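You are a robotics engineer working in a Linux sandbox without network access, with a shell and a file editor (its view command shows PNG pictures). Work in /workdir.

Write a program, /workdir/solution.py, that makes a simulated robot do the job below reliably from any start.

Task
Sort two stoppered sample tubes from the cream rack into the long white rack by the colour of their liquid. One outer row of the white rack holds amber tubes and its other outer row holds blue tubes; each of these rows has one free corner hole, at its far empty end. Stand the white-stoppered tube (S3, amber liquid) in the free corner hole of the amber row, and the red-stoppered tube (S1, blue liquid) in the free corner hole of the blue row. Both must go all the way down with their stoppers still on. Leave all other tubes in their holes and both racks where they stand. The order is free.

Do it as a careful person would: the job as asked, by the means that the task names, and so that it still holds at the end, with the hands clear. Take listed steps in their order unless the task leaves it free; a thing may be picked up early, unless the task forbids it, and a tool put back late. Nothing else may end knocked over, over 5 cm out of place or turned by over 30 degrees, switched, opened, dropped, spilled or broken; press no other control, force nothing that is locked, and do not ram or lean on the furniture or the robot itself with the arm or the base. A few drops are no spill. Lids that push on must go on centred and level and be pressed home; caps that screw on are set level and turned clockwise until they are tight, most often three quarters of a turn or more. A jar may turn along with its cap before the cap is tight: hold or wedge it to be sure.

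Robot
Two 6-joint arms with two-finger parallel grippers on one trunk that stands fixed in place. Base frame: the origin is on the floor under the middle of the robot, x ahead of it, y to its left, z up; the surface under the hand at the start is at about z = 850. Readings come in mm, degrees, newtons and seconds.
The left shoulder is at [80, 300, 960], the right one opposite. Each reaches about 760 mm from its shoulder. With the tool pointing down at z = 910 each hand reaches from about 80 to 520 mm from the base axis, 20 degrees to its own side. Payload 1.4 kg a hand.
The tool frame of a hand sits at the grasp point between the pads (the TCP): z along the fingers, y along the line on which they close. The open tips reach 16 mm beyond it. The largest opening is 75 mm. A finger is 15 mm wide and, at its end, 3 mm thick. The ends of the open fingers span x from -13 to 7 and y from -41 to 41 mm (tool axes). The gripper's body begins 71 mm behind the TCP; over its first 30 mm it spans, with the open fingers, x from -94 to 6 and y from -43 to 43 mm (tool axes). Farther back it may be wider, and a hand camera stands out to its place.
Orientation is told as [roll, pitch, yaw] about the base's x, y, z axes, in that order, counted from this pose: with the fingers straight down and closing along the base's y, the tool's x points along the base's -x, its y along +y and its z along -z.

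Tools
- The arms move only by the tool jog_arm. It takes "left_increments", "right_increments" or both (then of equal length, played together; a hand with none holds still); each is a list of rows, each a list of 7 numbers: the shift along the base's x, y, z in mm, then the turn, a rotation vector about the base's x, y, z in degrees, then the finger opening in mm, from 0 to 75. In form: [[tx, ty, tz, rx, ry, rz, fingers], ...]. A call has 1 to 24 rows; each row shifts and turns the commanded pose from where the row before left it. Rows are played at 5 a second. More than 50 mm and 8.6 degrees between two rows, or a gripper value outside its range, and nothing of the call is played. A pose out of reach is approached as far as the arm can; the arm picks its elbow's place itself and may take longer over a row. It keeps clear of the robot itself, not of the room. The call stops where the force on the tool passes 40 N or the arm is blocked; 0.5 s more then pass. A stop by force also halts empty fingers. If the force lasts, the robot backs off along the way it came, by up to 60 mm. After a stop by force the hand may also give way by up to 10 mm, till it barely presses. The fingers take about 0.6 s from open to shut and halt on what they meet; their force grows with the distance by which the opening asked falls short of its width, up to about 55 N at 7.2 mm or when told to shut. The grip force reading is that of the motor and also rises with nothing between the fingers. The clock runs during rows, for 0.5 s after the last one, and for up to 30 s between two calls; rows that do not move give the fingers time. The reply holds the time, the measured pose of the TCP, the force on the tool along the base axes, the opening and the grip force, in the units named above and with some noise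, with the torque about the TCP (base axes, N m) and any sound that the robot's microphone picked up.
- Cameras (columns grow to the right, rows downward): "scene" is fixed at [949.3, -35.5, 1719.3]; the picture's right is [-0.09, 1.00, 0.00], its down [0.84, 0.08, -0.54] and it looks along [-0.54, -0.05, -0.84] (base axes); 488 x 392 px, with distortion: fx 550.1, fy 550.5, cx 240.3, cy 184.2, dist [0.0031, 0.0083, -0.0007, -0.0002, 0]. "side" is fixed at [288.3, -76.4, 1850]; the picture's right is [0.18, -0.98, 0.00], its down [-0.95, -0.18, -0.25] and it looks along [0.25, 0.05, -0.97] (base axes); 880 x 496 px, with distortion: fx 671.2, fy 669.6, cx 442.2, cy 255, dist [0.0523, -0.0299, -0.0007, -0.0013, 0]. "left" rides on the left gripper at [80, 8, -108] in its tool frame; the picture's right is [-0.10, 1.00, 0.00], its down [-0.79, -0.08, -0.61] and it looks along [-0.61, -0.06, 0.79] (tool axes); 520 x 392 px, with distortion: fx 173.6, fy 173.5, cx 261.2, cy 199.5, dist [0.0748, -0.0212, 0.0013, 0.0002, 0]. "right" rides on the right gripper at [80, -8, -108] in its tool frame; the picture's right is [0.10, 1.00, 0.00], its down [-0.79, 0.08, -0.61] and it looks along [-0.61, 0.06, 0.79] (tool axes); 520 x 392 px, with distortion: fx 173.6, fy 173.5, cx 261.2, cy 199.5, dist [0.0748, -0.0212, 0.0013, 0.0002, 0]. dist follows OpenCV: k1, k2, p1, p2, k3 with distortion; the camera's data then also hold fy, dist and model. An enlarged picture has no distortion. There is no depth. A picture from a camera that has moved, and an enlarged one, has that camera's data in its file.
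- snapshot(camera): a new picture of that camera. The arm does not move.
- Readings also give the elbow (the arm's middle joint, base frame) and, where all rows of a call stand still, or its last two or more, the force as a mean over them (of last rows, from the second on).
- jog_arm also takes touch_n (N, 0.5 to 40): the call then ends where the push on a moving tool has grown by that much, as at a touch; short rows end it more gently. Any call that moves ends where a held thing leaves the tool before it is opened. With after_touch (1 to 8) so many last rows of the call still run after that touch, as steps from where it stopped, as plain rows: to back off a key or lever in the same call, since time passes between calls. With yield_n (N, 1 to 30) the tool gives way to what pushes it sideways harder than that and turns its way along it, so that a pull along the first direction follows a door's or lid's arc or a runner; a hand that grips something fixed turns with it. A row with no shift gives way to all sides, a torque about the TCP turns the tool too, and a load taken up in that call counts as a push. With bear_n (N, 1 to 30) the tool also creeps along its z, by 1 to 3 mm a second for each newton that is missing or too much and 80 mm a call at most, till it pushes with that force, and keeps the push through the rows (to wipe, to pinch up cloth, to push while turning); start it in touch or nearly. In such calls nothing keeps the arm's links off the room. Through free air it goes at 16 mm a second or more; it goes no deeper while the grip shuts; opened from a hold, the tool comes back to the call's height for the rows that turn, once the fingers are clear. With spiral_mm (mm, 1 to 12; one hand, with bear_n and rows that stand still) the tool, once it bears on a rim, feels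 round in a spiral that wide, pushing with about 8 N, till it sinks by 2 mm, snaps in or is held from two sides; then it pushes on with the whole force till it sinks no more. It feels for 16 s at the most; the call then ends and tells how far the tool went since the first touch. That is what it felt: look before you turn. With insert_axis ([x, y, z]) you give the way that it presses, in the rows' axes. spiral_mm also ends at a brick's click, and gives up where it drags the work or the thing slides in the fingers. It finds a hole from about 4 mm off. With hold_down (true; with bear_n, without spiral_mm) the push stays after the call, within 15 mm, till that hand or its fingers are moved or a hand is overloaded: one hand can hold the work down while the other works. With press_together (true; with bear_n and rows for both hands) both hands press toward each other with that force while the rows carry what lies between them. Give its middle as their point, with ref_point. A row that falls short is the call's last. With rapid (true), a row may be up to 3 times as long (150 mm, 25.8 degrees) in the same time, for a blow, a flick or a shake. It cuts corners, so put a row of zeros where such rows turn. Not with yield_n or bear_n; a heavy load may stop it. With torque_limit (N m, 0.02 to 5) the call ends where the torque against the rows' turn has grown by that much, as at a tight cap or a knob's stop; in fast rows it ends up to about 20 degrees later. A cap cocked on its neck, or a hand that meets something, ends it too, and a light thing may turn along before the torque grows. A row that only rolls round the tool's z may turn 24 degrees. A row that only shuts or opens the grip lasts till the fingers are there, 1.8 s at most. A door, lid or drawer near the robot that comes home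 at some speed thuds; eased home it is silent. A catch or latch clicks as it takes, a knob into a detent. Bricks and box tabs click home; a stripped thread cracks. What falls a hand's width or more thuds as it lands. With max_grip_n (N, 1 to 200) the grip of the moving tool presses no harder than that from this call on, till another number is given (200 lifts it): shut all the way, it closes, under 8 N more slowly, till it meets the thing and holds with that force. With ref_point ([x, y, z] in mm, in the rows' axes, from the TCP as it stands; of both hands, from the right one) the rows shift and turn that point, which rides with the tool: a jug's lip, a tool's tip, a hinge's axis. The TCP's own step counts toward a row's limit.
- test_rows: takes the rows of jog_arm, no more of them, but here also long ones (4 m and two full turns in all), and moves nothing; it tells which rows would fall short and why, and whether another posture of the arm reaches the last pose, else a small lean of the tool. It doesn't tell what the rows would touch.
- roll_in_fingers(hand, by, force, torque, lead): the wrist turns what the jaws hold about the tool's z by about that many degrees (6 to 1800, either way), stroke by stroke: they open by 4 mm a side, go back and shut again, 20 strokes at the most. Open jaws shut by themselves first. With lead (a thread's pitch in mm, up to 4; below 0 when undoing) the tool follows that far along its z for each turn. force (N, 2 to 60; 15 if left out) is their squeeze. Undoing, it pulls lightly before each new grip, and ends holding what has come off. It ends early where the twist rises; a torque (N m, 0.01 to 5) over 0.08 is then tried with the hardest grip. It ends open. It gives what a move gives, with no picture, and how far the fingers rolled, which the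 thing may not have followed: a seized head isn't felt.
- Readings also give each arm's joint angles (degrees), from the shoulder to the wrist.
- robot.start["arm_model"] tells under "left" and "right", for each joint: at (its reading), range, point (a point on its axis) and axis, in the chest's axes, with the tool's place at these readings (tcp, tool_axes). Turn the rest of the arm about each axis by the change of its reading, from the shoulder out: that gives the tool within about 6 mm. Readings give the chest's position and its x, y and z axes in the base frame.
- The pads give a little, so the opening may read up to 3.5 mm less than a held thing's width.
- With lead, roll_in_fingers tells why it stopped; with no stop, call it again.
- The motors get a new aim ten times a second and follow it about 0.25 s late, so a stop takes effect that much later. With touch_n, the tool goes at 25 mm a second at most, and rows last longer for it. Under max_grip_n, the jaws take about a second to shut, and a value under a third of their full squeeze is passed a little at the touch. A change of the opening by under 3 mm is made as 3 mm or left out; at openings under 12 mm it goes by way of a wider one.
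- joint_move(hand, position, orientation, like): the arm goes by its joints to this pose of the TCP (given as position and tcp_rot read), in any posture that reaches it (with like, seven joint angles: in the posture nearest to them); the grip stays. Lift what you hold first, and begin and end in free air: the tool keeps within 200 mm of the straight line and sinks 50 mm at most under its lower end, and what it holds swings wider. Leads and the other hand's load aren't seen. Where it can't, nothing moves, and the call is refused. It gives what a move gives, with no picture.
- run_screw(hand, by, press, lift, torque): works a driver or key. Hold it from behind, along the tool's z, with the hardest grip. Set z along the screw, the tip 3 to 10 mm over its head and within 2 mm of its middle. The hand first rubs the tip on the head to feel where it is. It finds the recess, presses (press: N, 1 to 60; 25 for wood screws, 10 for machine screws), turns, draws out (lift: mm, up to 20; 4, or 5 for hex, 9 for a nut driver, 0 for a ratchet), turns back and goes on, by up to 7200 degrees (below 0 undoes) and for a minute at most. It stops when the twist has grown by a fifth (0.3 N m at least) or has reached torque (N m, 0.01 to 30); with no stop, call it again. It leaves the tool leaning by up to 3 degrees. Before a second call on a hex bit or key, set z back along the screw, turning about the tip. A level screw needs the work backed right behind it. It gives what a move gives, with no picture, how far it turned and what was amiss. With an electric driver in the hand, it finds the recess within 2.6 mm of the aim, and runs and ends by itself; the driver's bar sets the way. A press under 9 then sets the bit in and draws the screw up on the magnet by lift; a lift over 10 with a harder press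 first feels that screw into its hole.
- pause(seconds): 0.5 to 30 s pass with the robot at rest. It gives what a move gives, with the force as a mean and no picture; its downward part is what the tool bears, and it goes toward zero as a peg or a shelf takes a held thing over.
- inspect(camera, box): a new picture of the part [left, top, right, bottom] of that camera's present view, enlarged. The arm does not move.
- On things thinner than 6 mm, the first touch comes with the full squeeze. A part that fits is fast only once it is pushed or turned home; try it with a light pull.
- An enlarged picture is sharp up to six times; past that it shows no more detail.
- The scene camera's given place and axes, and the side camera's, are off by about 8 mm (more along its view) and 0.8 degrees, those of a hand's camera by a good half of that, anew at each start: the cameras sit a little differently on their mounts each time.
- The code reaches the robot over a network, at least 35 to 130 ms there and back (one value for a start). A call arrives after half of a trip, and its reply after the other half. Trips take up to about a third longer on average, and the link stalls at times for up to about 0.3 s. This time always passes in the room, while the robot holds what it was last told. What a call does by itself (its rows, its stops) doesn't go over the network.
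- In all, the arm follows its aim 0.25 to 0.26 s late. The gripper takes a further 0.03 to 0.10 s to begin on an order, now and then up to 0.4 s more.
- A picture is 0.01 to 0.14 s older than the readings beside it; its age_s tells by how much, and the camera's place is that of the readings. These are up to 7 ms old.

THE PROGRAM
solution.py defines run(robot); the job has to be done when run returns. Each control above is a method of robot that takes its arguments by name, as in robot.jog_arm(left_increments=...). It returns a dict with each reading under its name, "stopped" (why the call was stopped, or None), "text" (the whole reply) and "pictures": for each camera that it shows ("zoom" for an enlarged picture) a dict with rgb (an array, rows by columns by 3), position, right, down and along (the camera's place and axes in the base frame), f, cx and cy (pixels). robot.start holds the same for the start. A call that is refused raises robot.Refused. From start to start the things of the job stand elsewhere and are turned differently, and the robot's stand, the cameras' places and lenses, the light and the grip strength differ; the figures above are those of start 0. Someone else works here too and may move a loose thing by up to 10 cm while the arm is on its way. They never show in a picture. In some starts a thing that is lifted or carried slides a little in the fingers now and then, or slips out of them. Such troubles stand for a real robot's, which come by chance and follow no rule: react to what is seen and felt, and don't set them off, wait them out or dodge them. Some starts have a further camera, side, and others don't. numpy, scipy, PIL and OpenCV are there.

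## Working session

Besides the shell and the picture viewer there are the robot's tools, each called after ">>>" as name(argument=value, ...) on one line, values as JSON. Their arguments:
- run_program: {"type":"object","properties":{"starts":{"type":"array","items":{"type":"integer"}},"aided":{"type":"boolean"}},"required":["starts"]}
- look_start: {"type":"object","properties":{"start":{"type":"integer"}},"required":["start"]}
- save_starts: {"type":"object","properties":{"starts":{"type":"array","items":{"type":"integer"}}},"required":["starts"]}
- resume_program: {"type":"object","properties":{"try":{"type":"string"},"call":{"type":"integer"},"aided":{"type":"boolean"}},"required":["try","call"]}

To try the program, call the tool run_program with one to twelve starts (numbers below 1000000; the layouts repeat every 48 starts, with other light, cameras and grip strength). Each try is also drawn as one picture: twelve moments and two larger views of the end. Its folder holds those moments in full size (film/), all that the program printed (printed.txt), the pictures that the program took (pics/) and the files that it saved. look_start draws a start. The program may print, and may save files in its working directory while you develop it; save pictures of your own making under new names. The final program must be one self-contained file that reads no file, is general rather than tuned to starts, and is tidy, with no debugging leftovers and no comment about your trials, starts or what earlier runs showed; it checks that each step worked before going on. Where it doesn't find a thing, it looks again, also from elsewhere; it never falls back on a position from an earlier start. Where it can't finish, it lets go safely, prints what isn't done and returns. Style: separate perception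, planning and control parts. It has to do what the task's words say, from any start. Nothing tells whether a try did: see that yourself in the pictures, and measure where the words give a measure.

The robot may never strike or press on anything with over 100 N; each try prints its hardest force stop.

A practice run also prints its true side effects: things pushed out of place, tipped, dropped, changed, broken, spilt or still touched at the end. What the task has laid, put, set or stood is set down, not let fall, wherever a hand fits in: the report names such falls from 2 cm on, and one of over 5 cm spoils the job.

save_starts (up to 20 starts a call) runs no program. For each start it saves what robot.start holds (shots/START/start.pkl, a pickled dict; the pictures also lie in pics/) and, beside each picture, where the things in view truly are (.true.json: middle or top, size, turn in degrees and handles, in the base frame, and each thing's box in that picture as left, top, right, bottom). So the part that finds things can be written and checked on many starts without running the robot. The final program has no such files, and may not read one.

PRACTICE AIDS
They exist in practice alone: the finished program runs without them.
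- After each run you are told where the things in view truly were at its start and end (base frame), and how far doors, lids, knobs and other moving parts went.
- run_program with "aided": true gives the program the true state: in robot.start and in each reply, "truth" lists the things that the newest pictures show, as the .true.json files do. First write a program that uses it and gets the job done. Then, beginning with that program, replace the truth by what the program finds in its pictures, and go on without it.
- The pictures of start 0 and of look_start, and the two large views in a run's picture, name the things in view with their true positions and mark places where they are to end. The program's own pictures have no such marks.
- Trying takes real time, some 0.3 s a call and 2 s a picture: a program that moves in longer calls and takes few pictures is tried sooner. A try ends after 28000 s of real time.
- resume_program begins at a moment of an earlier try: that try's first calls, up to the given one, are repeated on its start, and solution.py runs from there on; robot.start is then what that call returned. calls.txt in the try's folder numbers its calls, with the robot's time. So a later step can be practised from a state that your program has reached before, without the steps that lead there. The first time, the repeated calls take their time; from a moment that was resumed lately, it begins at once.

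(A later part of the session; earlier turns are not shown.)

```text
truly, at the start (base frame, mm): sample tube middle [574.0, 254.0, 905.0], turned -90.0 degrees; white rack back row hole 15 top [784.0, -106.0, 887.0], turned -90.0 degrees; sample tube middle [574.0, 306.0, 905.0], turned -90.0 degrees; white rack front row hole 1 top [718.0, 106.0, 887.0], turned -90.0 degrees; tube stopper middle [574.0, 306.0, 957.0], turned -90.0 degrees; tube stopper middle [574.0, 254.0, 957.0], turned -90.0 degrees; cream tube rack middle [587.0, 240.0, 881.0], turned -90.0 degrees; glass test tube middle [599.0, 279.0, 905.0], turned -90.0 degrees; glass test tube middle [599.0, 228.0, 905.0], turned -90.0 degrees; blank tube middle [574.0, 176.0, 905.0], turned -90.0 degrees; controller power switch middle [637.0, -544.0, 913.0], turned to -9.0 degrees (shut -9.0, open 9.0); glass test tube middle [720.0, -106.0, 937.0], turned -90.0 degrees; glass test tube middle [720.0, -91.0, 937.0], turned -90.0 degrees; controller test button middle [635.0, -609.0, 909.0], slid to -0.0 (shut 0.0, open 2.0); vortex mixer speed dial middle [578.0, 648.0, 883.0], turned to 0.0 degrees (shut 0.0, open 140.0); glass test tube middle [720.0, -76.0, 937.0], turned -90.0 degrees
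truly, at the end (base frame, mm): sample tube middle [784.0, -107.0, 937.0], turned -123.0 degrees; white rack back row hole 15 top [784.0, -106.0, 887.0], turned -90.0 degrees; sample tube middle [719.0, 107.0, 937.0], turned -97.0 degrees; white rack front row hole 1 top [718.0, 106.0, 887.0], turned -90.0 degrees; controller power switch middle [637.0, -544.0, 913.0], turned to -9.0 degrees (shut -9.0, open 9.0); vortex mixer speed dial middle [578.0, 648.0, 883.0], turned to 0.0 degrees (shut 0.0, open 140.0); vortex mixer mode dial middle [578.0, 703.0, 883.0], turned to 50.0 degrees (shut 0.0, open 100.0); controller test button middle [635.0, -609.0, 909.0], slid to -0.0 (shut 0.0, open 2.0); vortex mixer cup middle [677.0, 675.0, 951.0], slid to -0.0 (shut 0.0, open 3.0); vortex mixer middle [665.0, 675.0, 893.0], turned -90.0 degrees; controller reset button middle [633.0, -654.0, 909.0], slid to -0.0 (shut 0.0, open 2.0); glass test tube middle [720.0, -106.0, 937.0], turned -90.0 degrees; colorimeter filter dial middle [614.0, 834.0, 921.0], turned to 0.0 degrees (shut 0.0, open 110.0); glass test tube middle [720.0, -91.0, 937.0], turned -90.0 degrees; glass test tube middle [720.0, -76.0, 937.0], turned -90.0 degrees; glass test tube middle [598.0, 281.0, 905.0], turned -90.0 degrees
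truly, parts that move: controller power switch turns from -9 (shut) to 9 (open) degrees: -9 at the start, -9 to -9 on the way, -9 at the end; controller test button slides from 0 (shut) to 2 (open) mm: -0 at the start, -0 to -0 on the way, -0 at the end; vortex mixer speed dial turns from 0 (shut) to 140 (open) degrees: 0 at the start, 0 to 0 on the way, 0 at the end; vortex mixer mode dial turns from 0 (shut) to 100 (open) degrees: 50 at the start, 50 to 50 on the way, 50 at the end; controller reset button slides from 0 (shut) to 2 (open) mm: -0 at the start, -0 to -0 on the way, -0 at the end; colorimeter filter dial turns from 0 (shut) to 110 (open) degrees: 0 at the start, 0 to 0 on the way, 0 at the end; vortex mixer cup slides from 0 (shut) to 3 (open) mm: -0 at the start, -0 to -0 on the way, -0 at the end; colorimeter read button slides from 0 (shut) to 2 (open) mm: -0 at the start, -0 to -0 on the way, -0 at the end
S1 (blue, red stopper) is in its hole
S3 (amber, white stopper) is in its hole

start 3731: the program ran to its end; ended at 579 s after 473 calls; force stops 0; side effects: none; picture: runs/064_start3731/film.png
truly, at the start (base frame, mm): sample tube middle [567.0, 104.0, 905.0], turned -90.0 degrees; white rack back row hole 15 top [777.0, -256.0, 887.0], turned -90.0 degrees; sample tube middle [567.0, 156.0, 905.0], turned -90.0 degrees; white rack front row hole 1 top [711.0, -44.0, 887.0], turned -90.0 degrees; tube stopper middle [567.0, 156.0, 957.0], turned -90.0 degrees; glass test tube middle [592.0, 129.0, 905.0], turned -90.0 degrees; vortex mixer speed dial middle [578.0, 498.0, 883.0], turned to 0.0 degrees (shut 0.0, open 140.0); tube stopper middle [567.0, 104.0, 957.0], turned -90.0 degrees; cream tube rack middle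 [580.0, 90.0, 881.0], turned -90.0 degrees; glass test tube middle [592.0, 78.0, 905.0], turned -90.0 degrees; vortex mixer mode dial middle [578.0, 553.0, 883.0], turned to 50.0 degrees (shut 0.0, open 100.0); glass test tube middle [713.0, -256.0, 937.0], turned -90.0 degrees; glass test tube middle [713.0, -241.0, 937.0], turned -90.0 degrees; blank tube middle [567.0, 26.0, 905.0], turned -90.0 degrees; glass test tube middle [713.0, -226.0, 937.0], turned -90.0 degrees; glass test tube middle [713.0, -211.0, 937.0], turned -90.0 degrees
truly, at the end (base frame, mm): sample tube middle [568.0, 104.0, 905.0], turned -90.0 degrees; white rack back row hole 15 top [777.0, -256.0, 887.0], turned -90.0 degrees; sample tube middle [568.0, 155.0, 905.0], turned -75.0 degrees; white rack front row hole 1 top [711.0, -44.0, 887.0], turned -90.0 degrees; vortex mixer mode dial middle [578.0, 553.0, 883.0], turned to 50.0 degrees (shut 0.0, open 100.0); vortex mixer speed dial middle [578.0, 498.0, 883.0], turned to 0.0 degrees (shut 0.0, open 140.0); colorimeter filter dial middle [614.0, 684.0, 921.0], turned to 0.0 degrees (shut 0.0, open 110.0); vortex mixer cup middle [677.0, 525.0, 951.0], slid to -0.0 (shut 0.0, open 3.0); glass test tube middle [713.0, -256.0, 937.0], turned -90.0 degrees; glass test tube middle [713.0, -241.0, 937.0], turned -90.0 degrees; glass test tube middle [713.0, -226.0, 937.0], turned -90.0 degrees; glass test tube middle [713.0, -211.0, 937.0], turned -90.0 degrees; vortex mixer middle [665.0, 525.0, 893.0], turned -90.0 degrees; glass test tube middle [712.0, -195.0, 937.0], turned -90.0 degrees; glass test tube middle [712.0, -180.0, 937.0], turned -90.0 degrees; glass test tube middle [712.0, -165.0, 937.0], turned -90.0 degrees
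truly, parts that move: vortex mixer speed dial turns from 0 (shut) to 140 (open) degrees: 0 at the start, 0 to 0 on the way, 0 at the end; vortex mixer mode dial turns from 0 (shut) to 100 (open) degrees: 50 at the start, 50 to 50 on the way, 50 at the end; vortex mixer cup slides from 0 (shut) to 3 (open) mm: -0 at the start, -0 to -0 on the way, -0 at the end; colorimeter filter dial turns from 0 (shut) to 110 (open) degrees: 0 at the start, 0 to 0 on the way, 0 at the end; block heater temperature dial turns from 0 (shut) to 110 (open) degrees: 0 at the start, 0 to 0 on the way, 0 at the end; colorimeter lid turns from 0 (shut) to 100 (open) degrees: -0 at the start, -0 to -0 on the way, -0 at the end; colorimeter power switch turns from -9 (shut) to 9 (open) degrees: -9 at the start, -9 to -9 on the way, -9 at the end
the right camera doesn't see the white rack where it should be
the right camera doesn't see the white rack where it should be
the right camera doesn't see the white rack where it should be
the right camera doesn't see the white rack where it should be
the right camera doesn't see the white rack where it should be
S1 (blue, red stopper) is NOT in its hole
S3 (amber, white stopper) is NOT in its hole

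start 24039: the program ran to its end; ended at 348 s after 353 calls; force stops 0; side effects: none; picture: runs/064_start24039/film.png
truly, at the start (base frame, mm): sample tube middle [539.0, 204.0, 905.0], turned -90.0 degrees; white rack back row hole 15 top [749.0, -156.0, 887.0], turned -90.0 degrees; sample tube middle [539.0, 256.0, 905.0], turned -90.0 degrees; white rack front row hole 1 top [683.0, 56.0, 887.0], turned -90.0 degrees; tube stopper middle [539.0, 256.0, 957.0], turned -90.0 degrees; glass test tube middle [564.0, 229.0, 905.0], turned -90.0 degrees; tube stopper middle [539.0, 204.0, 957.0], turned -90.0 degrees; cream tube rack middle [552.0, 190.0, 881.0], turned -90.0 degrees; glass test tube middle [564.0, 178.0, 905.0], turned -90.0 degrees; blank tube middle [539.0, 126.0, 905.0], turned -90.0 degrees; glass test tube middle [685.0, -156.0, 937.0], turned -90.0 degrees; glass test tube middle [685.0, -141.0, 937.0], turned -90.0 degrees; glass test tube middle [685.0, -126.0, 937.0], turned -90.0 degrees; glass test tube middle [685.0, -111.0, 937.0], turned -90.0 degrees; glass test tube middle [684.0, -95.0, 937.0], turned -90.0 degrees; glass test tube middle [684.0, -80.0, 937.0], turned -90.0 degrees
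truly, at the end (base frame, mm): sample tube middle [748.0, -156.0, 937.0], turned -126.0 degrees; white rack back row hole 15 top [749.0, -156.0, 887.0], turned -90.0 degrees; sample tube middle [683.0, 56.0, 937.0], turned -84.0 degrees; white rack front row hole 1 top [683.0, 56.0, 887.0], turned -90.0 degrees; vortex mixer speed dial middle [628.0, 598.0, 883.0], turned to 0.0 degrees (shut 0.0, open 140.0); glass test tube middle [685.0, -156.0, 937.0], turned -90.0 degrees; vortex mixer mode dial middle [628.0, 653.0, 883.0], turned to 50.0 degrees (shut 0.0, open 100.0); glass test tube middle [685.0, -141.0, 937.0], turned -90.0 degrees; tube stopper middle [747.0, -156.0, 989.0], turned -126.0 degrees; controller power switch middle [687.0, -594.0, 913.0], turned to -9.0 degrees (shut -9.0, open 9.0); glass test tube middle [685.0, -126.0, 937.0], turned -90.0 degrees; glass test tube middle [685.0, -111.0, 937.0], turned -90.0 degrees; glass test tube middle [684.0, -95.0, 937.0], turned -90.0 degrees; vortex mixer cup middle [727.0, 625.0, 951.0], slid to -0.0 (shut 0.0, open 3.0); glass test tube middle [684.0, -80.0, 937.0], turned -90.0 degrees; colorimeter filter dial middle [664.0, 784.0, 921.0], turned to 0.0 degrees (shut 0.0, open 110.0)
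truly, parts that move: controller power switch turns from -9 (shut) to 9 (open) degrees: -9 at the start, -9 to -9 on the way, -9 at the end; controller test button slides from 0 (shut) to 2 (open) mm: -0 at the start, -0 to -0 on the way, -0 at the end; controller reset button slides from 0 (shut) to 2 (open) mm: -0 at the start, -0 to -0 on the way, -0 at the end; vortex mixer mode dial turns from 0 (shut) to 100 (open) degrees: 50 at the start, 50 to 50 on the way, 50 at the end; vortex mixer speed dial turns from 0 (shut) to 140 (open) degrees: 0 at the start, 0 to 0 on the way, 0 at the end; vortex mixer cup slides from 0 (shut) to 3 (open) mm: -0 at the start, -0 to -0 on the way, -0 at the end; colorimeter filter dial turns from 0 (shut) to 110 (open) degrees: 0 at the start, 0 to 0 on the way, 0 at the end
S1 (blue, red stopper) is in its hole
S3 (amber, white stopper) is in its hole
```

```bash
cd /workdir && ls && wc -l src/*.py && cat src/g_hand.py
```

```text
__pycache__
an1.py
an3.py
cal11.pkl
cal8.pkl
dbg.py
dev.py
e1.py
e10.py
e2.py
e3.py
e4.py
e5.py
e6.py
e7.py
e8.py
e9.py
ed.py
exp1.py
exp10.py
exp11.py
exp12.py
exp13.py
exp2.py
exp3.py
exp4.py
exp5.py
exp6.py
exp7.py
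exp8.py
exp9.py
exp_base.py
expb.py
expr.py
fr.py
geo1.py
geo2.py
geo3.py
geo_c.pkl
geo_init.pkl
geo_w.pkl
kin.py
lg.py
lm.py
m.sh
mk.sh
mont.py
pc.py
pics
plot.py
runs
shots
solution.py
solution_dbg_bak.py
src
src_032
src_048
src_051
src_053
src_054
src_057
src_058
src_064
start0
summ.py
t1.py
t10.py
t11.py
t12.py
t13.py
t14.py
t15.py
t16.py
t17.py
t18.py
t19.py
t2.py
t20.py
t21.py
t22.py
t23.py
t24.py
t25.py
t26.py
t27.py
t28.py
t29.py
t3.py
t30.py
t31.py
t32.py
t33.py
t34.py
t4.py
t40.py
t41.py
t42.py
t43.py
t44.py
t45.py
t46.py
t47.py
t48.py
t49.py
t5.py
t50.py
t51.py
t52.py
t53.py
t54.py
t6.py
t7.py
t8.py
t9.py
t_fit.py
t_scan.py
tile.py
trk.py
v
vz.py
x_catch.py
x_lift.py
x_play.py
x_rise.py
x_sur.py
x_var.py
   74 src/a_geometry.py
  171 src/b_models.py
  438 src/c_perception.py
  100 src/d_kinematics.py
  185 src/e_planner.py
   96 src/f_control.py
  234 src/g_hand.py
  274 src/h_skills.py
  191 src/i_job.py
 1763 total


class Hand(Arm):
    """An arm that steers by its camera.

    The motors read a pose that is some way off, so each hand keeps its own places for the racks,
    and the tilt that sets the racks upright in its pictures.
    """

    def __init__(self, robot, side):
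        super().__init__(robot, side)
        self.lens = View(robot.start["pictures"][side])
        self.mount = self.given_mount = inverse(self.pose) @ self.lens.pose
        self.calibrated = False
        self.camera_y = self.mount[1, 3]
        self.tilt = np.eye(3)
        self.places = {}
        self.colour = None      # the sample in the fingers
        self.held = None        # and its pose on the tool

    def tool(self):
        return frame(self.tilt @ self.pose[:3, :3], self.pose[:3, 3])

    def camera(self):
        return self.tool() @ self.mount

    def tool_in(self, rack):
        """The tool's pose in a rack's frame."""
        return inverse(self.places[rack]) @ self.tool()

    def tube_in(self, rack):
        """The held tube's pose in a rack's frame."""
        return self.tool_in(rack) @ self.held

    def take_in(self, view):
        """Takes the tool's pose from a picture's data, since an arm at rest may still creep."""
        self.pose = view.pose @ inverse(self.given_mount)
        return view

    def zoom(self, points, margin=8.0):
        return self.take_in(enlarge(self.robot, self.side, self.lens, points, margin))

    def snapshot(self):
        return self.take_in(View(self.robot.snapshot(camera=self.side)["pictures"][self.side]))

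    def expected(self, rack):
        """A rack's pose in the camera's frame, by what was last seen of it and the arm's moves since."""
        return inverse(self.camera()) @ self.places[rack]

    def calibrate(self):
        """Finds where the camera sits on the tool; the fingers have to be open before something light."""
        tips = [[FINGER_EDGE, side * 42, z] for side in (-1, 1) for z in (-25, FINGER_REACH + 8)]
        mount = find_mount(self.zoom(apply(inverse(self.mount), tips)), self.mount, self.width)
        if mount is not None:
            self.mount, self.calibrated = mount, True

    def note(self, rack, seen):
        """Takes in that the rack has this pose in the camera's frame."""
        self.tilt = turn_onto((self.pose @ self.mount @ seen)[:3, 2], UP)
        self.places[rack] = self.camera() @ seen

    def in_sight(self, rack, pose):
        """The points on a rack's edges that the camera has in view."""
        points = apply(pose, rack.edges[:, :3])
        return points[self.lens.inside(self.lens.pixels(points), -20)]

    def locate(self, rack, wide=False, least=FAIR_FIT, within=np.inf):
        """Finds a rack near where it is expected; returns the picture and the rack's pose in it.

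        A fit doesn't count if it puts the tool farther than within from where the motors have it.
        """
        expected, fits = self.expected(rack), []
        for swing in (0.2,) if wide else (0.0, 0.12):
            pose = fit_rack(self.snapshot(), rack, expected, swing)[0] if swing else expected
            points = self.in_sight(rack, pose)
            if len(points) < 60:
                continue
            if wide:
                points = np.r_[points, apply(pose, np.insert(rack.holes.reshape(-1, 2), 2, rack.seat + 115, axis=1))]
            view = self.zoom(points)
            for search in (0.03, 0.08):
                fitted, score = fit_rack(view, rack, pose, search)
                jump = np.linalg.norm(difference(inverse(self.mount @ fitted), self.tool_in(rack))[:3])
                fits.append((fitted, score * (jump < within), view))
                if fits[-1][1] > GOOD_FIT:
                    break
            if fits[-1][1] > GOOD_FIT:
                break
        pose, score, view = max(fits, key=lambda fit: fit[1], default=(None, 0, None))
        if score < least:
            raise Trouble(f"the {self.side} camera doesn't see the {rack.name} rack where it should be")
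        self.note(rack, pose)
        return view, pose

    def follow(self, view, rack, least=WEAK_FIT):
        """Follows a rack in a picture that was taken after a short move; False if the rack doesn't show in it."""
        pose, score = follow_rack(view, rack, self.expected(rack))
        if score > least:
            self.note(rack, pose)
        return score > least

    def track(self, rack, least=WEAK_FIT):
        """As follow, in a new picture; where the rack doesn't show, the motors' readings have to do."""
        points = self.in_sight(rack, self.expected(rack))
        return self.follow(self.zoom(points) if len(points) else self.snapshot(), rack, least)

    def fit_tube(self, parts, spread, least=FAIR_FIT):
        """Finds how the tube lies in the fingers, from a picture of each of these stretches of it."""
        if not self.holding():
            raise Trouble("the tube has left the fingers")
        in_camera = inverse(self.mount) @ self.held
        sights = [(self.zoom(apply(in_camera, np.outer(part, UP)), 4.0), self.mount) for part in parts]
        held = self.held
        for _ in range(3):
            start, axis = held, held[:3, 2]
            across = unit(np.cross((0, 1, 0), axis))
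            pivot = frame(np.c_[across, np.cross(axis, across), axis], apply(start, PAD_LEVEL * UP))
            held, edges, _ = TubeFit(sights, self.colour, start, pivot, (*spread, 0.001)).best()
            if abs(pitch_of(held) - pitch_of(start)) < 1.0:
                break
        if np.mean(edges) < least or min(edges) < 0.3:
            return False
        self.held = held
        return True

    def measure_tube(self, afresh=False):
        """Measures the held tube by its two ends, after a view of all of it if it may lie far off."""
        ends = ((75, 118), (-14, 30)), (1.2, 0.5, 1.0, 0.005, 0.05)
        if not afresh and self.fit_tube(*ends, least=GOOD_FIT):
            return
        if not (self.fit_tube(((-35, 130),), (2.0, 1.0, 5.0, 0.025, 0.25)) and self.fit_tube(*ends)):
            raise Trouble("the tube doesn't show between the fingers")

    def sight(self, rack, points):
        """An enlarged picture of points in a rack's frame, and the camera's pose in that frame."""
        return self.zoom(apply(self.expected(rack), points), 4.0), inverse(self.expected(rack))

    def cover(self, rack):
        """A test for which points, in a rack's frame, that rack and these fingers hide from an eye."""
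        def hidden(points, eye):
            return rack.hidden(points, eye) | behind_fingers(apply(to_tool, points), apply(to_tool, eye), self.width)

        to_tool = inverse(self.tool_in(rack))
        return hidden

    def fit_held(self, rack, sights, shift, slide, lean):
        """The held tube's pose in a rack's frame by these sights, if it may be this far off; None if it doesn't show."""
        tube, spread = self.tube_in(rack), (shift, shift, slide, lean, lean, 0.001)
        pivot = tube @ frame(None, PAD_LEVEL * UP)
        tube, edges, _ = TubeFit(sights, self.colour, tube, pivot, spread, self.cover(rack)).best()
        return tube if edges[0] > 0.25 and min(edges) > 0.15 else None

    def cross_check(self, watcher):
        """Measures the held tube with this hand's camera, which sees the rack, and the watcher's."""
        rack = watcher.slot.rack
        ends = apply(self.tube_in(rack), TUBE_ENDS)
        sights = [watcher.sight(ends), self.sight(rack, ends)]
        tube = self.fit_held(rack, sights, 1.0, 1.5, 0.02 if ends[0, 2] > rack.top - 8 else 0.008)
        if tube is not None:
            self.held = inverse(self.tool_in(rack)) @ tube
        return tube is not None

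    def triangulate(self, watcher, doubt=1.2):
        """Finds the rack, which this hand's camera doesn't see, by where the watcher sees the held tube at it."""
        rack = watcher.slot.rack
        ends, before = apply(self.tube_in(rack), TUBE_ENDS), self.tool_in(rack)
        view, camera = watcher.sight(ends)
        watcher.go_to(not watcher.inner)
        sights = [watcher.sight(ends)]
        tube = self.fit_held(rack, [self.sight(rack, ends)], 0.3, 1.5, 0.012)
        if tube is not None:
            self.held = inverse(self.tool_in(rack)) @ tube
        sights.append((view, self.tool_in(rack) @ inverse(before) @ camera))    # the arm may have crept meanwhile
        tube, expected = self.fit_held(rack, sights, doubt, doubt + 0.5, 0.015 + 0.003 * doubt), self.tube_in(rack)
        if tube is not None:
            lean = turn_onto(tube[:3, 2], expected[:3, 2]) if tube[2, 3] > rack.top else np.eye(3)
            shift = apply(expected, PAD_LEVEL * UP) - lean @ apply(tube, PAD_LEVEL * UP)
            self.note(rack, self.expected(rack) @ frame(lean, shift))
            self.held = inverse(self.tool_in(rack)) @ tube
        return tube is not None

    def unlevelled(self, pose):
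        """What the motors would read in a pose."""
        return frame(self.tilt.T @ pose[:3, :3], pose[:3, 3])

    def as_read(self, pose):
        """What to command for a pose, drawn well into the arm's reach since a stretched arm sways."""
        return self.chain.within_reach(self.unlevelled(pose))

    def travel(self, pose):
        """Goes to a pose by way of a height at which nothing is in the way."""
        pose = self.as_read(pose)
        ends = [frame(end[:3, :3], (*end[:2, 3], max(end[2, 3], TRAVEL_Z))) for end in (self.command, pose)]
        self.go(*map(self.chain.within_reach, ends), pose)

    def look_at(self, slot, aside=0.0):
        """Goes to where the camera has a slot's rack in full view, and finds the rack."""
        distance, dip = (280.0, 43.0) if self.holding() else (250.0, 35.0)
        self.travel(look_pose(self.chain, slot_point(self.places, slot, slot.rack.top), distance, dip, aside))
        return self.locate(slot.rack, wide=True)

    def approach(self, pose, gain=1.0, pace=8.0):
        """Moves by what lies between the tool, as it was last seen, and a pose."""
        error = gain * difference(pose, self.tool())
        self.ease(error[:3], error[3:] * (np.abs(error[3:]).max() > 0.008), pace=pace)


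class Watcher:
    """The free hand, looking at a slot from the side. To see in depth it has a second post, nearer the other arm."""

    def __init__(self, hand, worker, slot):
        self.hand, self.worker, self.slot, self.inner = hand, worker, slot, False
        hand.travel(self.post())
        hand.locate(slot.rack, wide=True)

    def post(self):
        point = slot_point(self.hand.places, self.slot, self.slot.rack.top + 20)
        if self.inner:
            return plan_post(self.hand.chain, point, range(16, -12, -4), self.worker.tool()[:3, 2])
        return plan_post(self.hand.chain, point, range(-26, 0, 4), point - self.worker.chain.base)

    def go_to(self, inner):
        if inner != self.inner:
            self.inner = inner
            self.hand.go(self.hand.as_read(self.post()))
            self.hand.locate(self.slot.rack)

    def sight(self, points):
        """A picture of points in the rack's frame and of the holes round the slot, and the camera's pose in that frame."""
        hand, (rack, hole) = self.hand, self.slot
        near = rack.edges[np.linalg.norm(rack.edges[:, :3] - (*hole, rack.top), axis=1) < 45, :3]
        view = hand.zoom(apply(hand.expected(rack), np.r_[points, near]))
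        hand.follow(view, rack)
        return view, inverse(hand.expected(rack))
```

```bash
cd /workdir && cat src/h_skills.py
```

```text
def pick(plan, slot, colour):
    """Takes a tube by its glass, just under the stopper."""
    def goal(height):
        bottom = slot_point(hand.places, slot, slot.rack.seat + height)
        return grip_pose(hand.chain, bottom, stance.pitch, stance.aside)

    def settle(height, sideways, upward, gain):
        for _ in range(8):
            error = difference(goal(height), hand.tool())[:3]
            if np.hypot(*error[:2]) < sideways and abs(error[2]) < upward:
                return
            hand.ease(gain * error, pace=4.0)
            hand.locate(slot.rack)
        if np.linalg.norm(error) > 2 * np.hypot(sideways, upward):
            raise Trouble("the hand doesn't come to rest at the tube")

    hand, stance = plan.hand, plan.stance
    hand.opening = 44.0
    hand.go(hand.as_read(dipped(goal(72), stance.pitch - 66)))
    hand.locate(slot.rack)
    hand.approach(goal(52))
    hand.locate(slot.rack)
    settle(48, 3.0, 8.0, 0.9)
    hand.opening = PICK_OPENING
    for height in (32, 16, 6):
        hand.approach(goal(height))
        hand.locate(slot.rack)
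    lower = 0.0
    for attempt, (least, most) in enumerate(SQUEEZES, 1):
        settle(-lower, 1.4, 1.8, 0.75)
        hand.grip()
        if GLASS_WIDTHS[0] < hand.width < GLASS_WIDTHS[1] and least < hand.squeeze - PIVOT_LOSS * plan.pivots < most:
            break
        if hand.width > GLASS_WIDTHS[1] and hand.squeeze > SQUEEZES[-1][0]:    # the pads are on the stopper
            lower = 4.0
        hand.set_opening(PICK_OPENING - 1.2 * attempt % 3)      # how hard the jaws land depends on where they start
        hand.locate(slot.rack)
    else:
        raise Trouble("the fingers don't close lightly on the glass")
    hand.track(slot.rack)
    hand.colour = colour
    hand.held = inverse(hand.tool()) @ frame(None, slot_point(hand.places, slot, slot.rack.seat))


def beyond(error, slack):
    """What is left of an error that is worth correcting."""
    return error * np.clip(np.linalg.norm(error) / slack - 0.5, 0, 1)


class Pilot:
    """Steers a held tube along the axis of a slot, in small steps and by sight.

    In a hole the tube gives way by pivoting in the fingers, so it is steered as it would lie if it were free.
    """

    def __init__(self, hand, slot, watcher=None):
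        self.hand, self.slot, self.rack, self.watcher = hand, slot, slot.rack, watcher
        self.free_axis = hand.held[:3, 2]
        self.misses = 0

    def height(self):
        """Of the tube's bottom over the table."""
        return self.hand.tube_in(self.rack)[2, 3]

    def lowest(self):
        """The least height at which the hand still fits in."""
        return self.rack.seat + release_height(self.hand, self.slot, self.hand.tool(), self.hand.held, -4.0)

    def stride(self):
        """The longest step down; a stretched arm overshoots a long one."""
        return 6.0 if self.hand.chain.spare_reach(self.hand.pose) > 25 else 3.5

    def misalignment(self):
        """The tube's point at the rack's plates (on the tool), its offset from the hole's axis, and the lean."""
        hand, rack = self.hand, self.rack
        plate = rack.top if self.height() > rack.guide + 12 else rack.guide
        point = apply(hand.held, PAD_LEVEL * UP) + (max(plate - self.height(), LEDGE) - PAD_LEVEL) * self.free_axis
        tool = hand.tool_in(rack)
        return point, apply(tool, point)[:2] - self.slot.hole, np.cross(UP, tool[:3, :3] @ self.free_axis)

    def observe(self):
        if not self.hand.holding():
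            raise Trouble("the tube has left the fingers")
        sees_rack = self.hand.track(self.rack, FAIR_FIT if self.watcher else WEAK_FIT)
        if self.watcher:
            measure = self.hand.cross_check if sees_rack else self.hand.triangulate
            self.misses = 0 if measure(self.watcher) else self.misses + 1
            if self.misses > 2 or (self.misses and self.height() > self.rack.top - LEDGE - 2):
                raise Trouble("the tube isn't made out at its hole")
        if self.height() > self.rack.top:
            self.free_axis = self.hand.held[:3, 2]

    def step(self, rise, aim=(0, 0), gain=1.0, pace=CREEP_PACE):
        """One slow step along the axis, which also takes out a part of the misalignment."""
        point, offset, lean = self.misalignment()
        to_base = self.hand.places[self.rack][:3, :3]
        error, across = to_base @ np.r_[gain * beyond(aim - offset, 0.4), 0], self.hand.tool()[:3, 1]
        shift = 0.7 * error - 0.22 * (error @ across) * across + rise * to_base[:, 2]   # the wrist tends to overshoot
        spin = -0.5 * gain * to_base @ beyond(lean, 0.005)
        self.hand.ease(shift, spin, apply(self.hand.tool(), point), pace, np.linalg.norm(offset) < 4, LEAST_SPARE)
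        self.observe()

    def draw_out(self, step, pace=CREEP_PACE):
        """Eases the tube up till it is clear of the hole."""
        for _ in range(30):
            if self.height() > self.rack.top + 4:
                return
            self.step(step, pace=pace)
        raise Trouble("the tube doesn't come out of its hole")

    def hover(self):
        """Eases the tube down to the hole's mouth."""
        self.observe()
        for _ in range(20):
            gap, off = self.height() - self.rack.top, np.linalg.norm(self.misalignment()[1])
            if gap < 3.5 and off < 1.5:
                return
            self.step(-0.3 * (gap - 6) if gap < 10 and off > 1.5 else -min(0.4 * gap + 0.5, self.stride()))
        raise Trouble("the tube doesn't come to rest over its hole")

    def descend(self, centre, plate=-np.inf):
        """Eases the tube's ledge past a plate, or else the tube as far down as the hand fits; False if it sticks."""
        lag = waited = catches = 0      # how far the command has gone on without the tube; steps spent on centring it
        for _ in range(45):
            height, offset = self.height(), self.misalignment()[1]
            gap, end = height + LEDGE - plate, max(plate - LEDGE - 3.8, self.lowest())
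            if height < end + 2.0:
                return True
            if lag > (5.5 if gap < 1.5 else 9):
                if gap > 1.5 or catches == 6:
                    break
                centre.note(offset, WALL_PLAY, BOTTOM_PLAY)
                rise, waited, catches = lag + 3.0, 0, catches + 1
            elif -0.5 < gap < 4 and lag < 1.5 and waited < 2 and np.linalg.norm(centre.aim() - offset) > 0.7:
                rise, waited = 0.0, waited + 1
            else:
                rise = -min(np.clip(gap / 2.2, 2.2, self.stride()), 0.6 * (height - end) + 0.8)
            self.step(rise, centre.aim(), gain=float(lag < 1.5))
            lag = 0 if height - self.height() > 0.8 or rise > 0 else lag - rise
        return False

    def insert(self):
        """Eases the tube from the hole's mouth through both plates; False if it sticks on the way."""
        centre = HoleCentre()
        for plate in (self.rack.top, self.rack.guide):
            if not self.descend(centre, plate):
                return False
            centre = HoleCentre(centre.aim())
        with contextlib.suppress(Trouble):      # from here on the plates guide it to its seat
            self.descend(centre)
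        return True

    def caught(self):
        """Whether the tube, which has been let go, is seen to stand on the rim of the guide plate's hole."""
        self.watcher.go_to(inner=False)
        sight = self.watcher.sight(slot_ends(self.slot))
        tube = find_standing(sight, *self.slot, self.hand.colour, self.hand.cover(self.rack))
        return tube is not None and tube[2, 3] > (self.rack.seat + self.rack.guide) / 2

    def let_go(self):
        """Opens the fingers. A tube that then catches on the guide plate is taken again and set straight."""
        hand, ledge = self.hand, self.rack.guide - LEDGE
        hand.set_opening(RELEASE_OPENING)
        for _ in range(4):
            if self.height() < ledge - 3.5 or not self.caught():
                break
            with contextlib.suppress(Trouble):
                hand.grip()
                hand.held = hand.held @ frame(None, (ledge - self.height()) * UP)
                hand.triangulate(self.watcher, 4.0)
                self.observe()
                self.free_axis = hand.held[:3, 2]
                for _ in range(3):
                    self.step(0.0)
            hand.set_opening(RELEASE_OPENING)
        hand.colour = hand.held = None


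def swing(hand, rack, pitch):
    """Pivots the held tube between the pads, by easing its bottom onto the table, to stand upright at this pitch."""
    hand.travel(plan_table_spot(hand, rack))
    for _ in range(30):
        left = pitch - pitch_of(hand.held)
        if left < 1.0 or hand.pose[2, 3] < hand.places[rack][2, 3] + 20:
            break
        across = hand.tool()[:3, :3] @ unit(np.cross((0, 1, 0), hand.held[:3, 2]))
        hand.ease(min(1.3 * left, 6.0) * across, pace=1.5)
        hand.measure_tube()
    hand.rise(20.0)
    hand.measure_tube()


def align(hand, watcher, aside):
    """Brings the held tube upright over a hole, by way of a pose from which the camera sees more of the rack."""
    def goal(height):
        return carry_pose(hand.chain, slot_point(hand.places, slot, slot.rack.top + height), hand.held, aside)

    slot = watcher.slot
    hand.go(hand.as_read(dipped(goal(62), max(pitch_of(hand.held) - 62, 12), 55.0)))
    hand.locate(slot.rack)
    hand.measure_tube()
    for height in (50, 36, 24):
        hand.approach(goal(height))
        try:
            hand.locate(slot.rack, least=GOOD_FIT, within=12.0)
        except Trouble:     # the rack lies under the camera's view
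            if not hand.triangulate(watcher, height / 8):
                raise


def stand(hand, watcher):
    """Lowers the held tube into the hole under it, lets go and backs away."""
    pilot = Pilot(hand, watcher.slot, watcher)
    for _ in range(3):
        pilot.hover()
        if pilot.insert():
            break
        pilot.draw_out(6.0)
        pilot.step(12.0, pace=3.0)
    else:
        raise Trouble("the tube sticks in its hole")
    pilot.let_go()
    hand.rise(45.0)
    watcher.go_to(inner=False)


def lift_out(hand, other, slot):
    """Draws a tube out of its hole. If it slides out to the fingertips meanwhile, it is put back to be taken afresh."""
    taken = hand.held
    Pilot(hand, slot).draw_out(11.0, pace=2.5)
    hand.measure_tube(afresh=True)
    if apply(inverse(hand.held) @ taken, PAD_LEVEL * UP)[2] > PAD_LEVEL + MOST_SLIDE:
        stand(hand, Watcher(other, hand, slot))
        raise Trouble("the tube has slid in the fingers and is put back")
    Pilot(hand, slot).draw_out(11.0, pace=2.5)


def place(hand, other, slot):
    """Carries the held tube to a slot and stands it there, with the other hand watching."""
    hand.look_at(slot)
    hand.measure_tube(afresh=True)
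    watcher = Watcher(other, hand, slot)
    stance = plan_placing(hand, slot)
    for _ in range(3):
        if stance.pitch > pitch_of(hand.held) + 3:
            watcher.go_to(inner=False)
            swing(hand, slot.rack, stance.pitch)
            hand.look_at(slot)
        align(hand, watcher, stance.aside)
        better = plan_placing(hand, slot)       # only here does it show how far the arm truly reaches
        if better.pitch < pitch_of(hand.held) + 3:
            break
        stance = better
    else:
        raise Trouble(f"the {hand.side} hand doesn't reach the hole")
    stand(hand, watcher)


def lay_down(hand, rack):
    """Lays the held tube on the table near a rack: its bottom lands first, and it pivots till the fingers touch."""
    hand.travel(plan_table_spot(hand, rack))
    for _ in range(30):
        height = hand.pose[2, 3]
        hand.ease(-5.0 * UP, pace=1.5)
        if height - hand.pose[2, 3] < 1.5 and height < hand.places[rack][2, 3] + 35:
            break
    else:
        raise Trouble("the fingers don't come down to the table")
    hand.set_opening(RELEASE_OPENING)
    hand.robot.pause(seconds=2.0)       # the tube comes to rest between the fingers
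    hand.colour = hand.held = None
    hand.rise(60.0)
```

```bash
cd /workdir && cat src/i_job.py src/f_control.py
```

```text
# ----------------------------------------------------------------------------- the job

NAMES = {BLUE: "S1 (blue, red stopper)", AMBER: "S3 (amber, white stopper)"}
ATTEMPTS = 5
Parking = namedtuple("Parking", "left right pitch")     # the arms' bearings and the hands' pitch, in degrees
AT_REST = Parking(40, -10, 65)
FOR_SURVEY = [Parking(60, -55, 65), AT_REST, Parking(-10, 10, 25), Parking(10, -10, 40), Parking(-20, 20, 35)]


class Job:
    def __init__(self, robot):
        self.robot = robot
        self.hands = [Hand(robot, side) for side in HANDS]
        self.cream, self.white = cream_rack(), white_rack()
        self.rows_read = False
        self.sources = {}   # the cream rack's hole of each sample
        self.done = set()

    def goal(self, colour):
        return Slot(self.white, self.white.goals[colour])

    def nearest_hand(self, rack, point=(0, 0)):
        return min(self.hands, key=lambda hand: np.linalg.norm(apply(hand.places[rack], (*point, 0)) - hand.chain.base))

    def other_hand(self, hand):
        return self.hands[hand is self.hands[0]]

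    def park(self, hand, parking=AT_REST):
        yaw = getattr(parking, hand.side)
        place = hand.chain.base + turn(np.radians(yaw) * UP) @ (420, 0, TRAVEL_Z + 10)
        hand.travel(frame(tool_rotation(parking.pitch, yaw), place))

    def park_both(self, parking=AT_REST):
        for hand in self.hands:
            self.park(hand, parking)

    def get_ready(self, hand):
        """Lifts a hand off the table and finds how its camera sits."""
        if hand.pose[2, 3] < TABLE_Z + 100:
            hand.go(frame(None, 30 * UP) @ hand.command, frame(tool_rotation(25, 0), hand.command[:3, 3] + 140 * UP))
        for pitch, yaw in ((80, 0), (92, 0), (80, 15), (80, -15), (65, 0), (100, 0), (50, 0)):
            hand.go(frame(tool_rotation(pitch, yaw), hand.chain.base + (470, 0, TRAVEL_Z + 10)))
            hand.calibrate()
            if hand.calibrated:
                return
        raise Trouble(f"the {hand.side} camera doesn't see its fingertips")

    def survey(self):
        """Finds both racks with the fixed cameras, the arms out of their way, or else with the hands' cameras."""
        fixed = [name for name in ("side", "scene") if name in self.robot.start["pictures"]]
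        missing = {self.cream: [self.cream], self.white: [white_rack(), white_rack(mirrored=True)]}
        for parking in FOR_SURVEY:
            self.park_both(parking)
            for rack, models in list(missing.items()):
                place = find_rack(self.robot, HANDS if parking.pitch < 45 else fixed, models)
                if place is not None:
                    del missing[rack]
                    for hand in self.hands:
                        hand.places[rack] = same_way_round(place, hand.places.get(rack, place))
            if not missing:
                break
        else:
            raise Trouble(f"the {next(iter(missing)).name} rack isn't seen")
        self.park_both()

    def read_rows(self):
        """Sees from near by which row of the white rack holds which colour, and at which end."""
        hand = self.nearest_hand(self.white)
        place = hand.places[self.white]
        hand.travel(look_pose(hand.chain, apply(place, 80 * UP), 300.0, 33.0))
        models = [white_rack(), white_rack(mirrored=True)]
        _, rack, pose = best_model(hand.snapshot(), models, inverse(hand.camera()) @ place, 0.2)
        score, rack, pose = best_model(hand.zoom(apply(pose, rack.corners)), models, pose, 0.02)
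        if score < GOOD_FIT:
            raise Trouble("the white rack's rows aren't made out")
        hand.note(rack, pose)
        self.other_hand(hand).places[rack] = same_way_round(place, hand.places[rack])
        for each in self.hands:
            del each.places[self.white]
        self.white, self.rows_read = rack, True
        self.park(hand)

    def find_samples(self):
        """Sees from two sides what stands in the cream rack."""
        hand = self.nearest_hand(self.cream)
        self.park(self.other_hand(hand))
        tubes, samples = read_rack([hand.look_at(Slot(self.cream, (0, 0)), aside) for aside in (14, -14)], self.cream)
        self.cream.tubes = {hole: self.cream.seat + TUBE_LENGTH + STOPPER_HEIGHT * (hole in samples.values())
                            for hole in tubes}
        self.sources = {colour: Slot(self.cream, hole) for colour, hole in samples.items()}

    def fetch(self, colour):
        """Takes a sample out of the cream rack, with the hand that suits it; returns that hand."""
        source, target = self.sources[colour], self.goal(colour)
        plan = min((plan_transfer(hand, source, target) for hand in self.hands), key=lambda plan: plan.cost)
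        hand = plan.hand
        self.park(self.other_hand(hand))
        hand.look_at(source)
        plan = plan_transfer(hand, source, target)
        if plan.cost == np.inf:
            raise Trouble("neither hand reaches both holes")
        pick(plan, source, colour)
        del source.rack.tubes[source.hole]
        lift_out(hand, self.other_hand(hand), source)
        return hand

    def is_home(self, hand, colour):
        """Whether a sample is seen all the way down in its hole, with its stopper on."""
        goal = self.goal(colour)
        for aside in (0, 15, -15):
            hand.look_at(goal, aside)
            tube = find_standing(hand.sight(goal.rack, slot_ends(goal)), *goal, colour, hand.cover(goal.rack))
            if tube is not None and abs(tube[2, 3] - goal.rack.seat) < 3.0:
                goal.rack.tubes[goal.hole] = goal.rack.seat + TUBE_LENGTH + STOPPER_HEIGHT
                return True
        return False

    def finish(self, hand):
        """Delivers the sample that a hand holds, and checks on it."""
        colour = hand.colour
        place(hand, self.other_hand(hand), self.goal(colour))
        if not self.is_home(hand, colour):
            raise Trouble(f"{NAMES[colour]} isn't seen all the way down in its hole")
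        self.done.add(colour)

    def work(self):
        """Looks at how things stand, and does what is left to do."""
        for hand in self.hands:
            if not hand.calibrated:
                self.get_ready(hand)
        self.survey()
        if not self.rows_read:
            self.read_rows()
        for hand in self.hands:
            if hand.holding():
                self.finish(hand)
        self.find_samples()
        for colour in NAMES:
            if colour in self.done:
                continue
            goal = self.goal(colour)
            if colour in self.sources:
                self.finish(self.fetch(colour))
            elif self.is_home(self.nearest_hand(goal.rack, goal.hole), colour):
                self.done.add(colour)
        if len(self.done) < len(NAMES):
            raise Trouble("a sample isn't seen in either rack")

    def back_off(self):
        """Takes both hands up and away from the racks after something went wrong."""
        for hand in self.hands:
            if hand.opening == 0 and not hand.holding():
                hand.colour = hand.held = None
                hand.set_opening(RELEASE_OPENING)
            for slot in (self.goal(hand.colour), self.sources.get(hand.colour)) if hand.holding() else ():
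                if slot and np.linalg.norm(Pilot(hand, slot).misalignment()[1]) < 8.0:
                    with contextlib.suppress(Trouble):
                        Pilot(hand, slot).draw_out(6.0)
            if hand.pose[2, 3] < TABLE_Z + 200:
                hand.rise(TABLE_Z + 210 - hand.pose[2, 3])
        self.park_both()

    def attempt(self, step, *arguments):
        """Whether a step works out; where it doesn't, says why and backs off."""
        try:
            step(*arguments)
            return True
        except (Trouble, self.robot.Refused) as trouble:
            print(trouble)
            with contextlib.suppress(Trouble, self.robot.Refused):
                self.back_off()
            return False

    def run(self):
        for _ in range(ATTEMPTS):
            if self.attempt(self.work):
                break
        for hand in self.hands:     # a sample that can't be delivered goes back into its hole, or onto the table
            if hand.holding():
                self.attempt(place, hand, self.other_hand(hand), self.sources[hand.colour])
            if hand.holding():
                self.attempt(lay_down, hand, self.white)
        self.attempt(self.park_both)
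        for colour, name in NAMES.items():
            print(name, "is in its hole" if colour in self.done else "is NOT in its hole")


def run(robot):
    Job(robot).run()


# ----------------------------------------------------------------------------- control

GRIP_LIMIT = 7.9        # N; a light grip lets a tube pivot in the fingers before it can drag a rack
SQUEEZES = [(6.3, 8.5)] * 5 + [(5.5, 10.0)] * 3 + [(5.0, 12.0)] * 4 + [(3.0, 12.0)] * 4     # to accept, grip by grip
PIVOT_LOSS = 1.8        # by which a grip slackens as the tube pivots; one that gets too slack tightens hard
GLASS_WIDTHS = (9.0, 12.4)      # what the opening reads when the pads are on a tube's glass
MOST_SLIDE = 8.0        # farther, and the stopper pushes the tube out to the fingertips
CREEP_PACE = 0.8        # mm a row
JOINT_PLAY = np.radians([0.2, 0.76, 0.27, 0.24, 0.25, 0.25])    # how far friction lets each joint trail its aim


class Trouble(Exception):
    """A step didn't work out."""


class Arm:
    """Drives one arm. Its poses are as the motors read them."""

    def __init__(self, robot, side):
        self.robot, self.side = robot, side
        self.chain = Chain(robot.start, side)
        self.read(robot.start)
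        self.slack = np.zeros(6)    # how far each joint's aim lies ahead of it
        self.opening = 75.0

    def read(self, reply):
        roll, pitch, yaw = reply[self.side + "_tcp_rot"]
        self.pose = frame(tool_rotation(-pitch, yaw, roll), reply[self.side + "_position"])
        self.joints = np.radians(reply[self.side + "_joint angles"])[self.chain.used]
        self.width, self.squeeze = reply[self.side + "_gripper_width"], reply[self.side + "_finger_force"]

    @property
    def command(self):
        return self.chain.pose(self.joints + self.slack)

    def play(self, commands, **options):
        """Commands these poses one after the other and reads where the arm got to."""
        steps = [difference(b, a) for a, b in zip([self.command, *commands], commands)]
        rows = [[*map(float, step[:3]), *map(float, np.degrees(step[3:])), float(self.opening)] for step in steps]
        for first in range(0, len(rows), 24):
            reply = self.robot.jog_arm(**{self.side + "_increments": rows[first:first + 24]}, **options)
            self.read(reply)
            if reply["stopped"]:
                self.slack = np.zeros(6)
                raise Trouble(f"the {self.side} arm was stopped: {reply['stopped']}")
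            if "out of reach" in reply["text"]:     # the rest of the rows wasn't played
                return

    def go(self, *poses, pace=25.0):
        """Commands a path through these poses, in rows of at most pace mm."""
        path = [step for a, b in zip([self.command, *poses], poses) for step in self.chain.sweep(a, b, pace)]
        aim, slack = self.joints + self.slack, self.slack
        for pose in path:
            last, aim = aim, self.chain.solve(pose, aim)[0]
            slack = np.clip(slack + aim - last, -JOINT_PLAY, JOINT_PLAY)
        self.play(path + path[-1:] * 3)
        self.slack = slack

    def ease(self, shift, spin=(0, 0, 0), about=None, pace=CREEP_PACE, by_wrist=False, spare=10.0):
        """Shifts the tool and turns it about a point, taking up each joint's play before that joint is to move."""
        def goal(part):     # a stretched arm is drawn in by degrees, since a jerk of its elbow dips the hand
            return self.chain.within_reach(nudge(np.r_[shift, spin] * part, centre) @ start, spare - lack * (1 - part))

        start = self.chain.pose(self.joints)
        lack = max(spare - self.chain.spare_reach(start), 0)
        centre = start[:3, 3] + (0 if about is None else about - self.pose[:3, 3])
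        end = self.chain.solve(goal(1.0), self.joints, by_wrist)[0]
        length = max(np.linalg.norm(shift), 150 * np.linalg.norm(spin), 150 * np.abs(end - self.joints).max(), 1.0)
        count, path = int(np.ceil(length / pace)), [self.joints]
        for part in np.arange(1, count + 1) / count:
            path.append(self.chain.solve(goal(part), path[-1], by_wrist)[0])
        leads = JOINT_PLAY * np.clip(np.diff(path, axis=0) * count / np.radians(0.05), -1, 1)
        aims = [self.joints + (self.slack + leads[0]) / 2, self.joints + leads[0], *(path[1:] + leads)]
        self.play([self.chain.pose(aim) for aim in aims], yield_n=30)
        way = np.sign(leads[-1])
        followed = (self.joints - path[0]) * way > np.radians(0.15)
        self.slack = np.where(followed, way * JOINT_PLAY, np.clip(aims[-1] - self.joints, -JOINT_PLAY, JOINT_PLAY))
        if by_wrist:    # an idle joint that creeps is being drawn by its aim
            self.slack[0] *= -0.7

    def rise(self, height):
        """Lifts the hand straight up, and slowly, since a soft arm dips as it starts on a quick move."""
        self.ease(height * UP, pace=2.5, spare=LEAST_SPARE)

    def set_opening(self, opening):
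        self.opening = opening
        self.play([self.command] * 2)

    def grip(self):
        self.opening = 0.0
        self.play([self.command] * 9, max_grip_n=GRIP_LIMIT)

    def holding(self):
        return self.opening == 0 and self.width > GLASS_WIDTHS[0]
```

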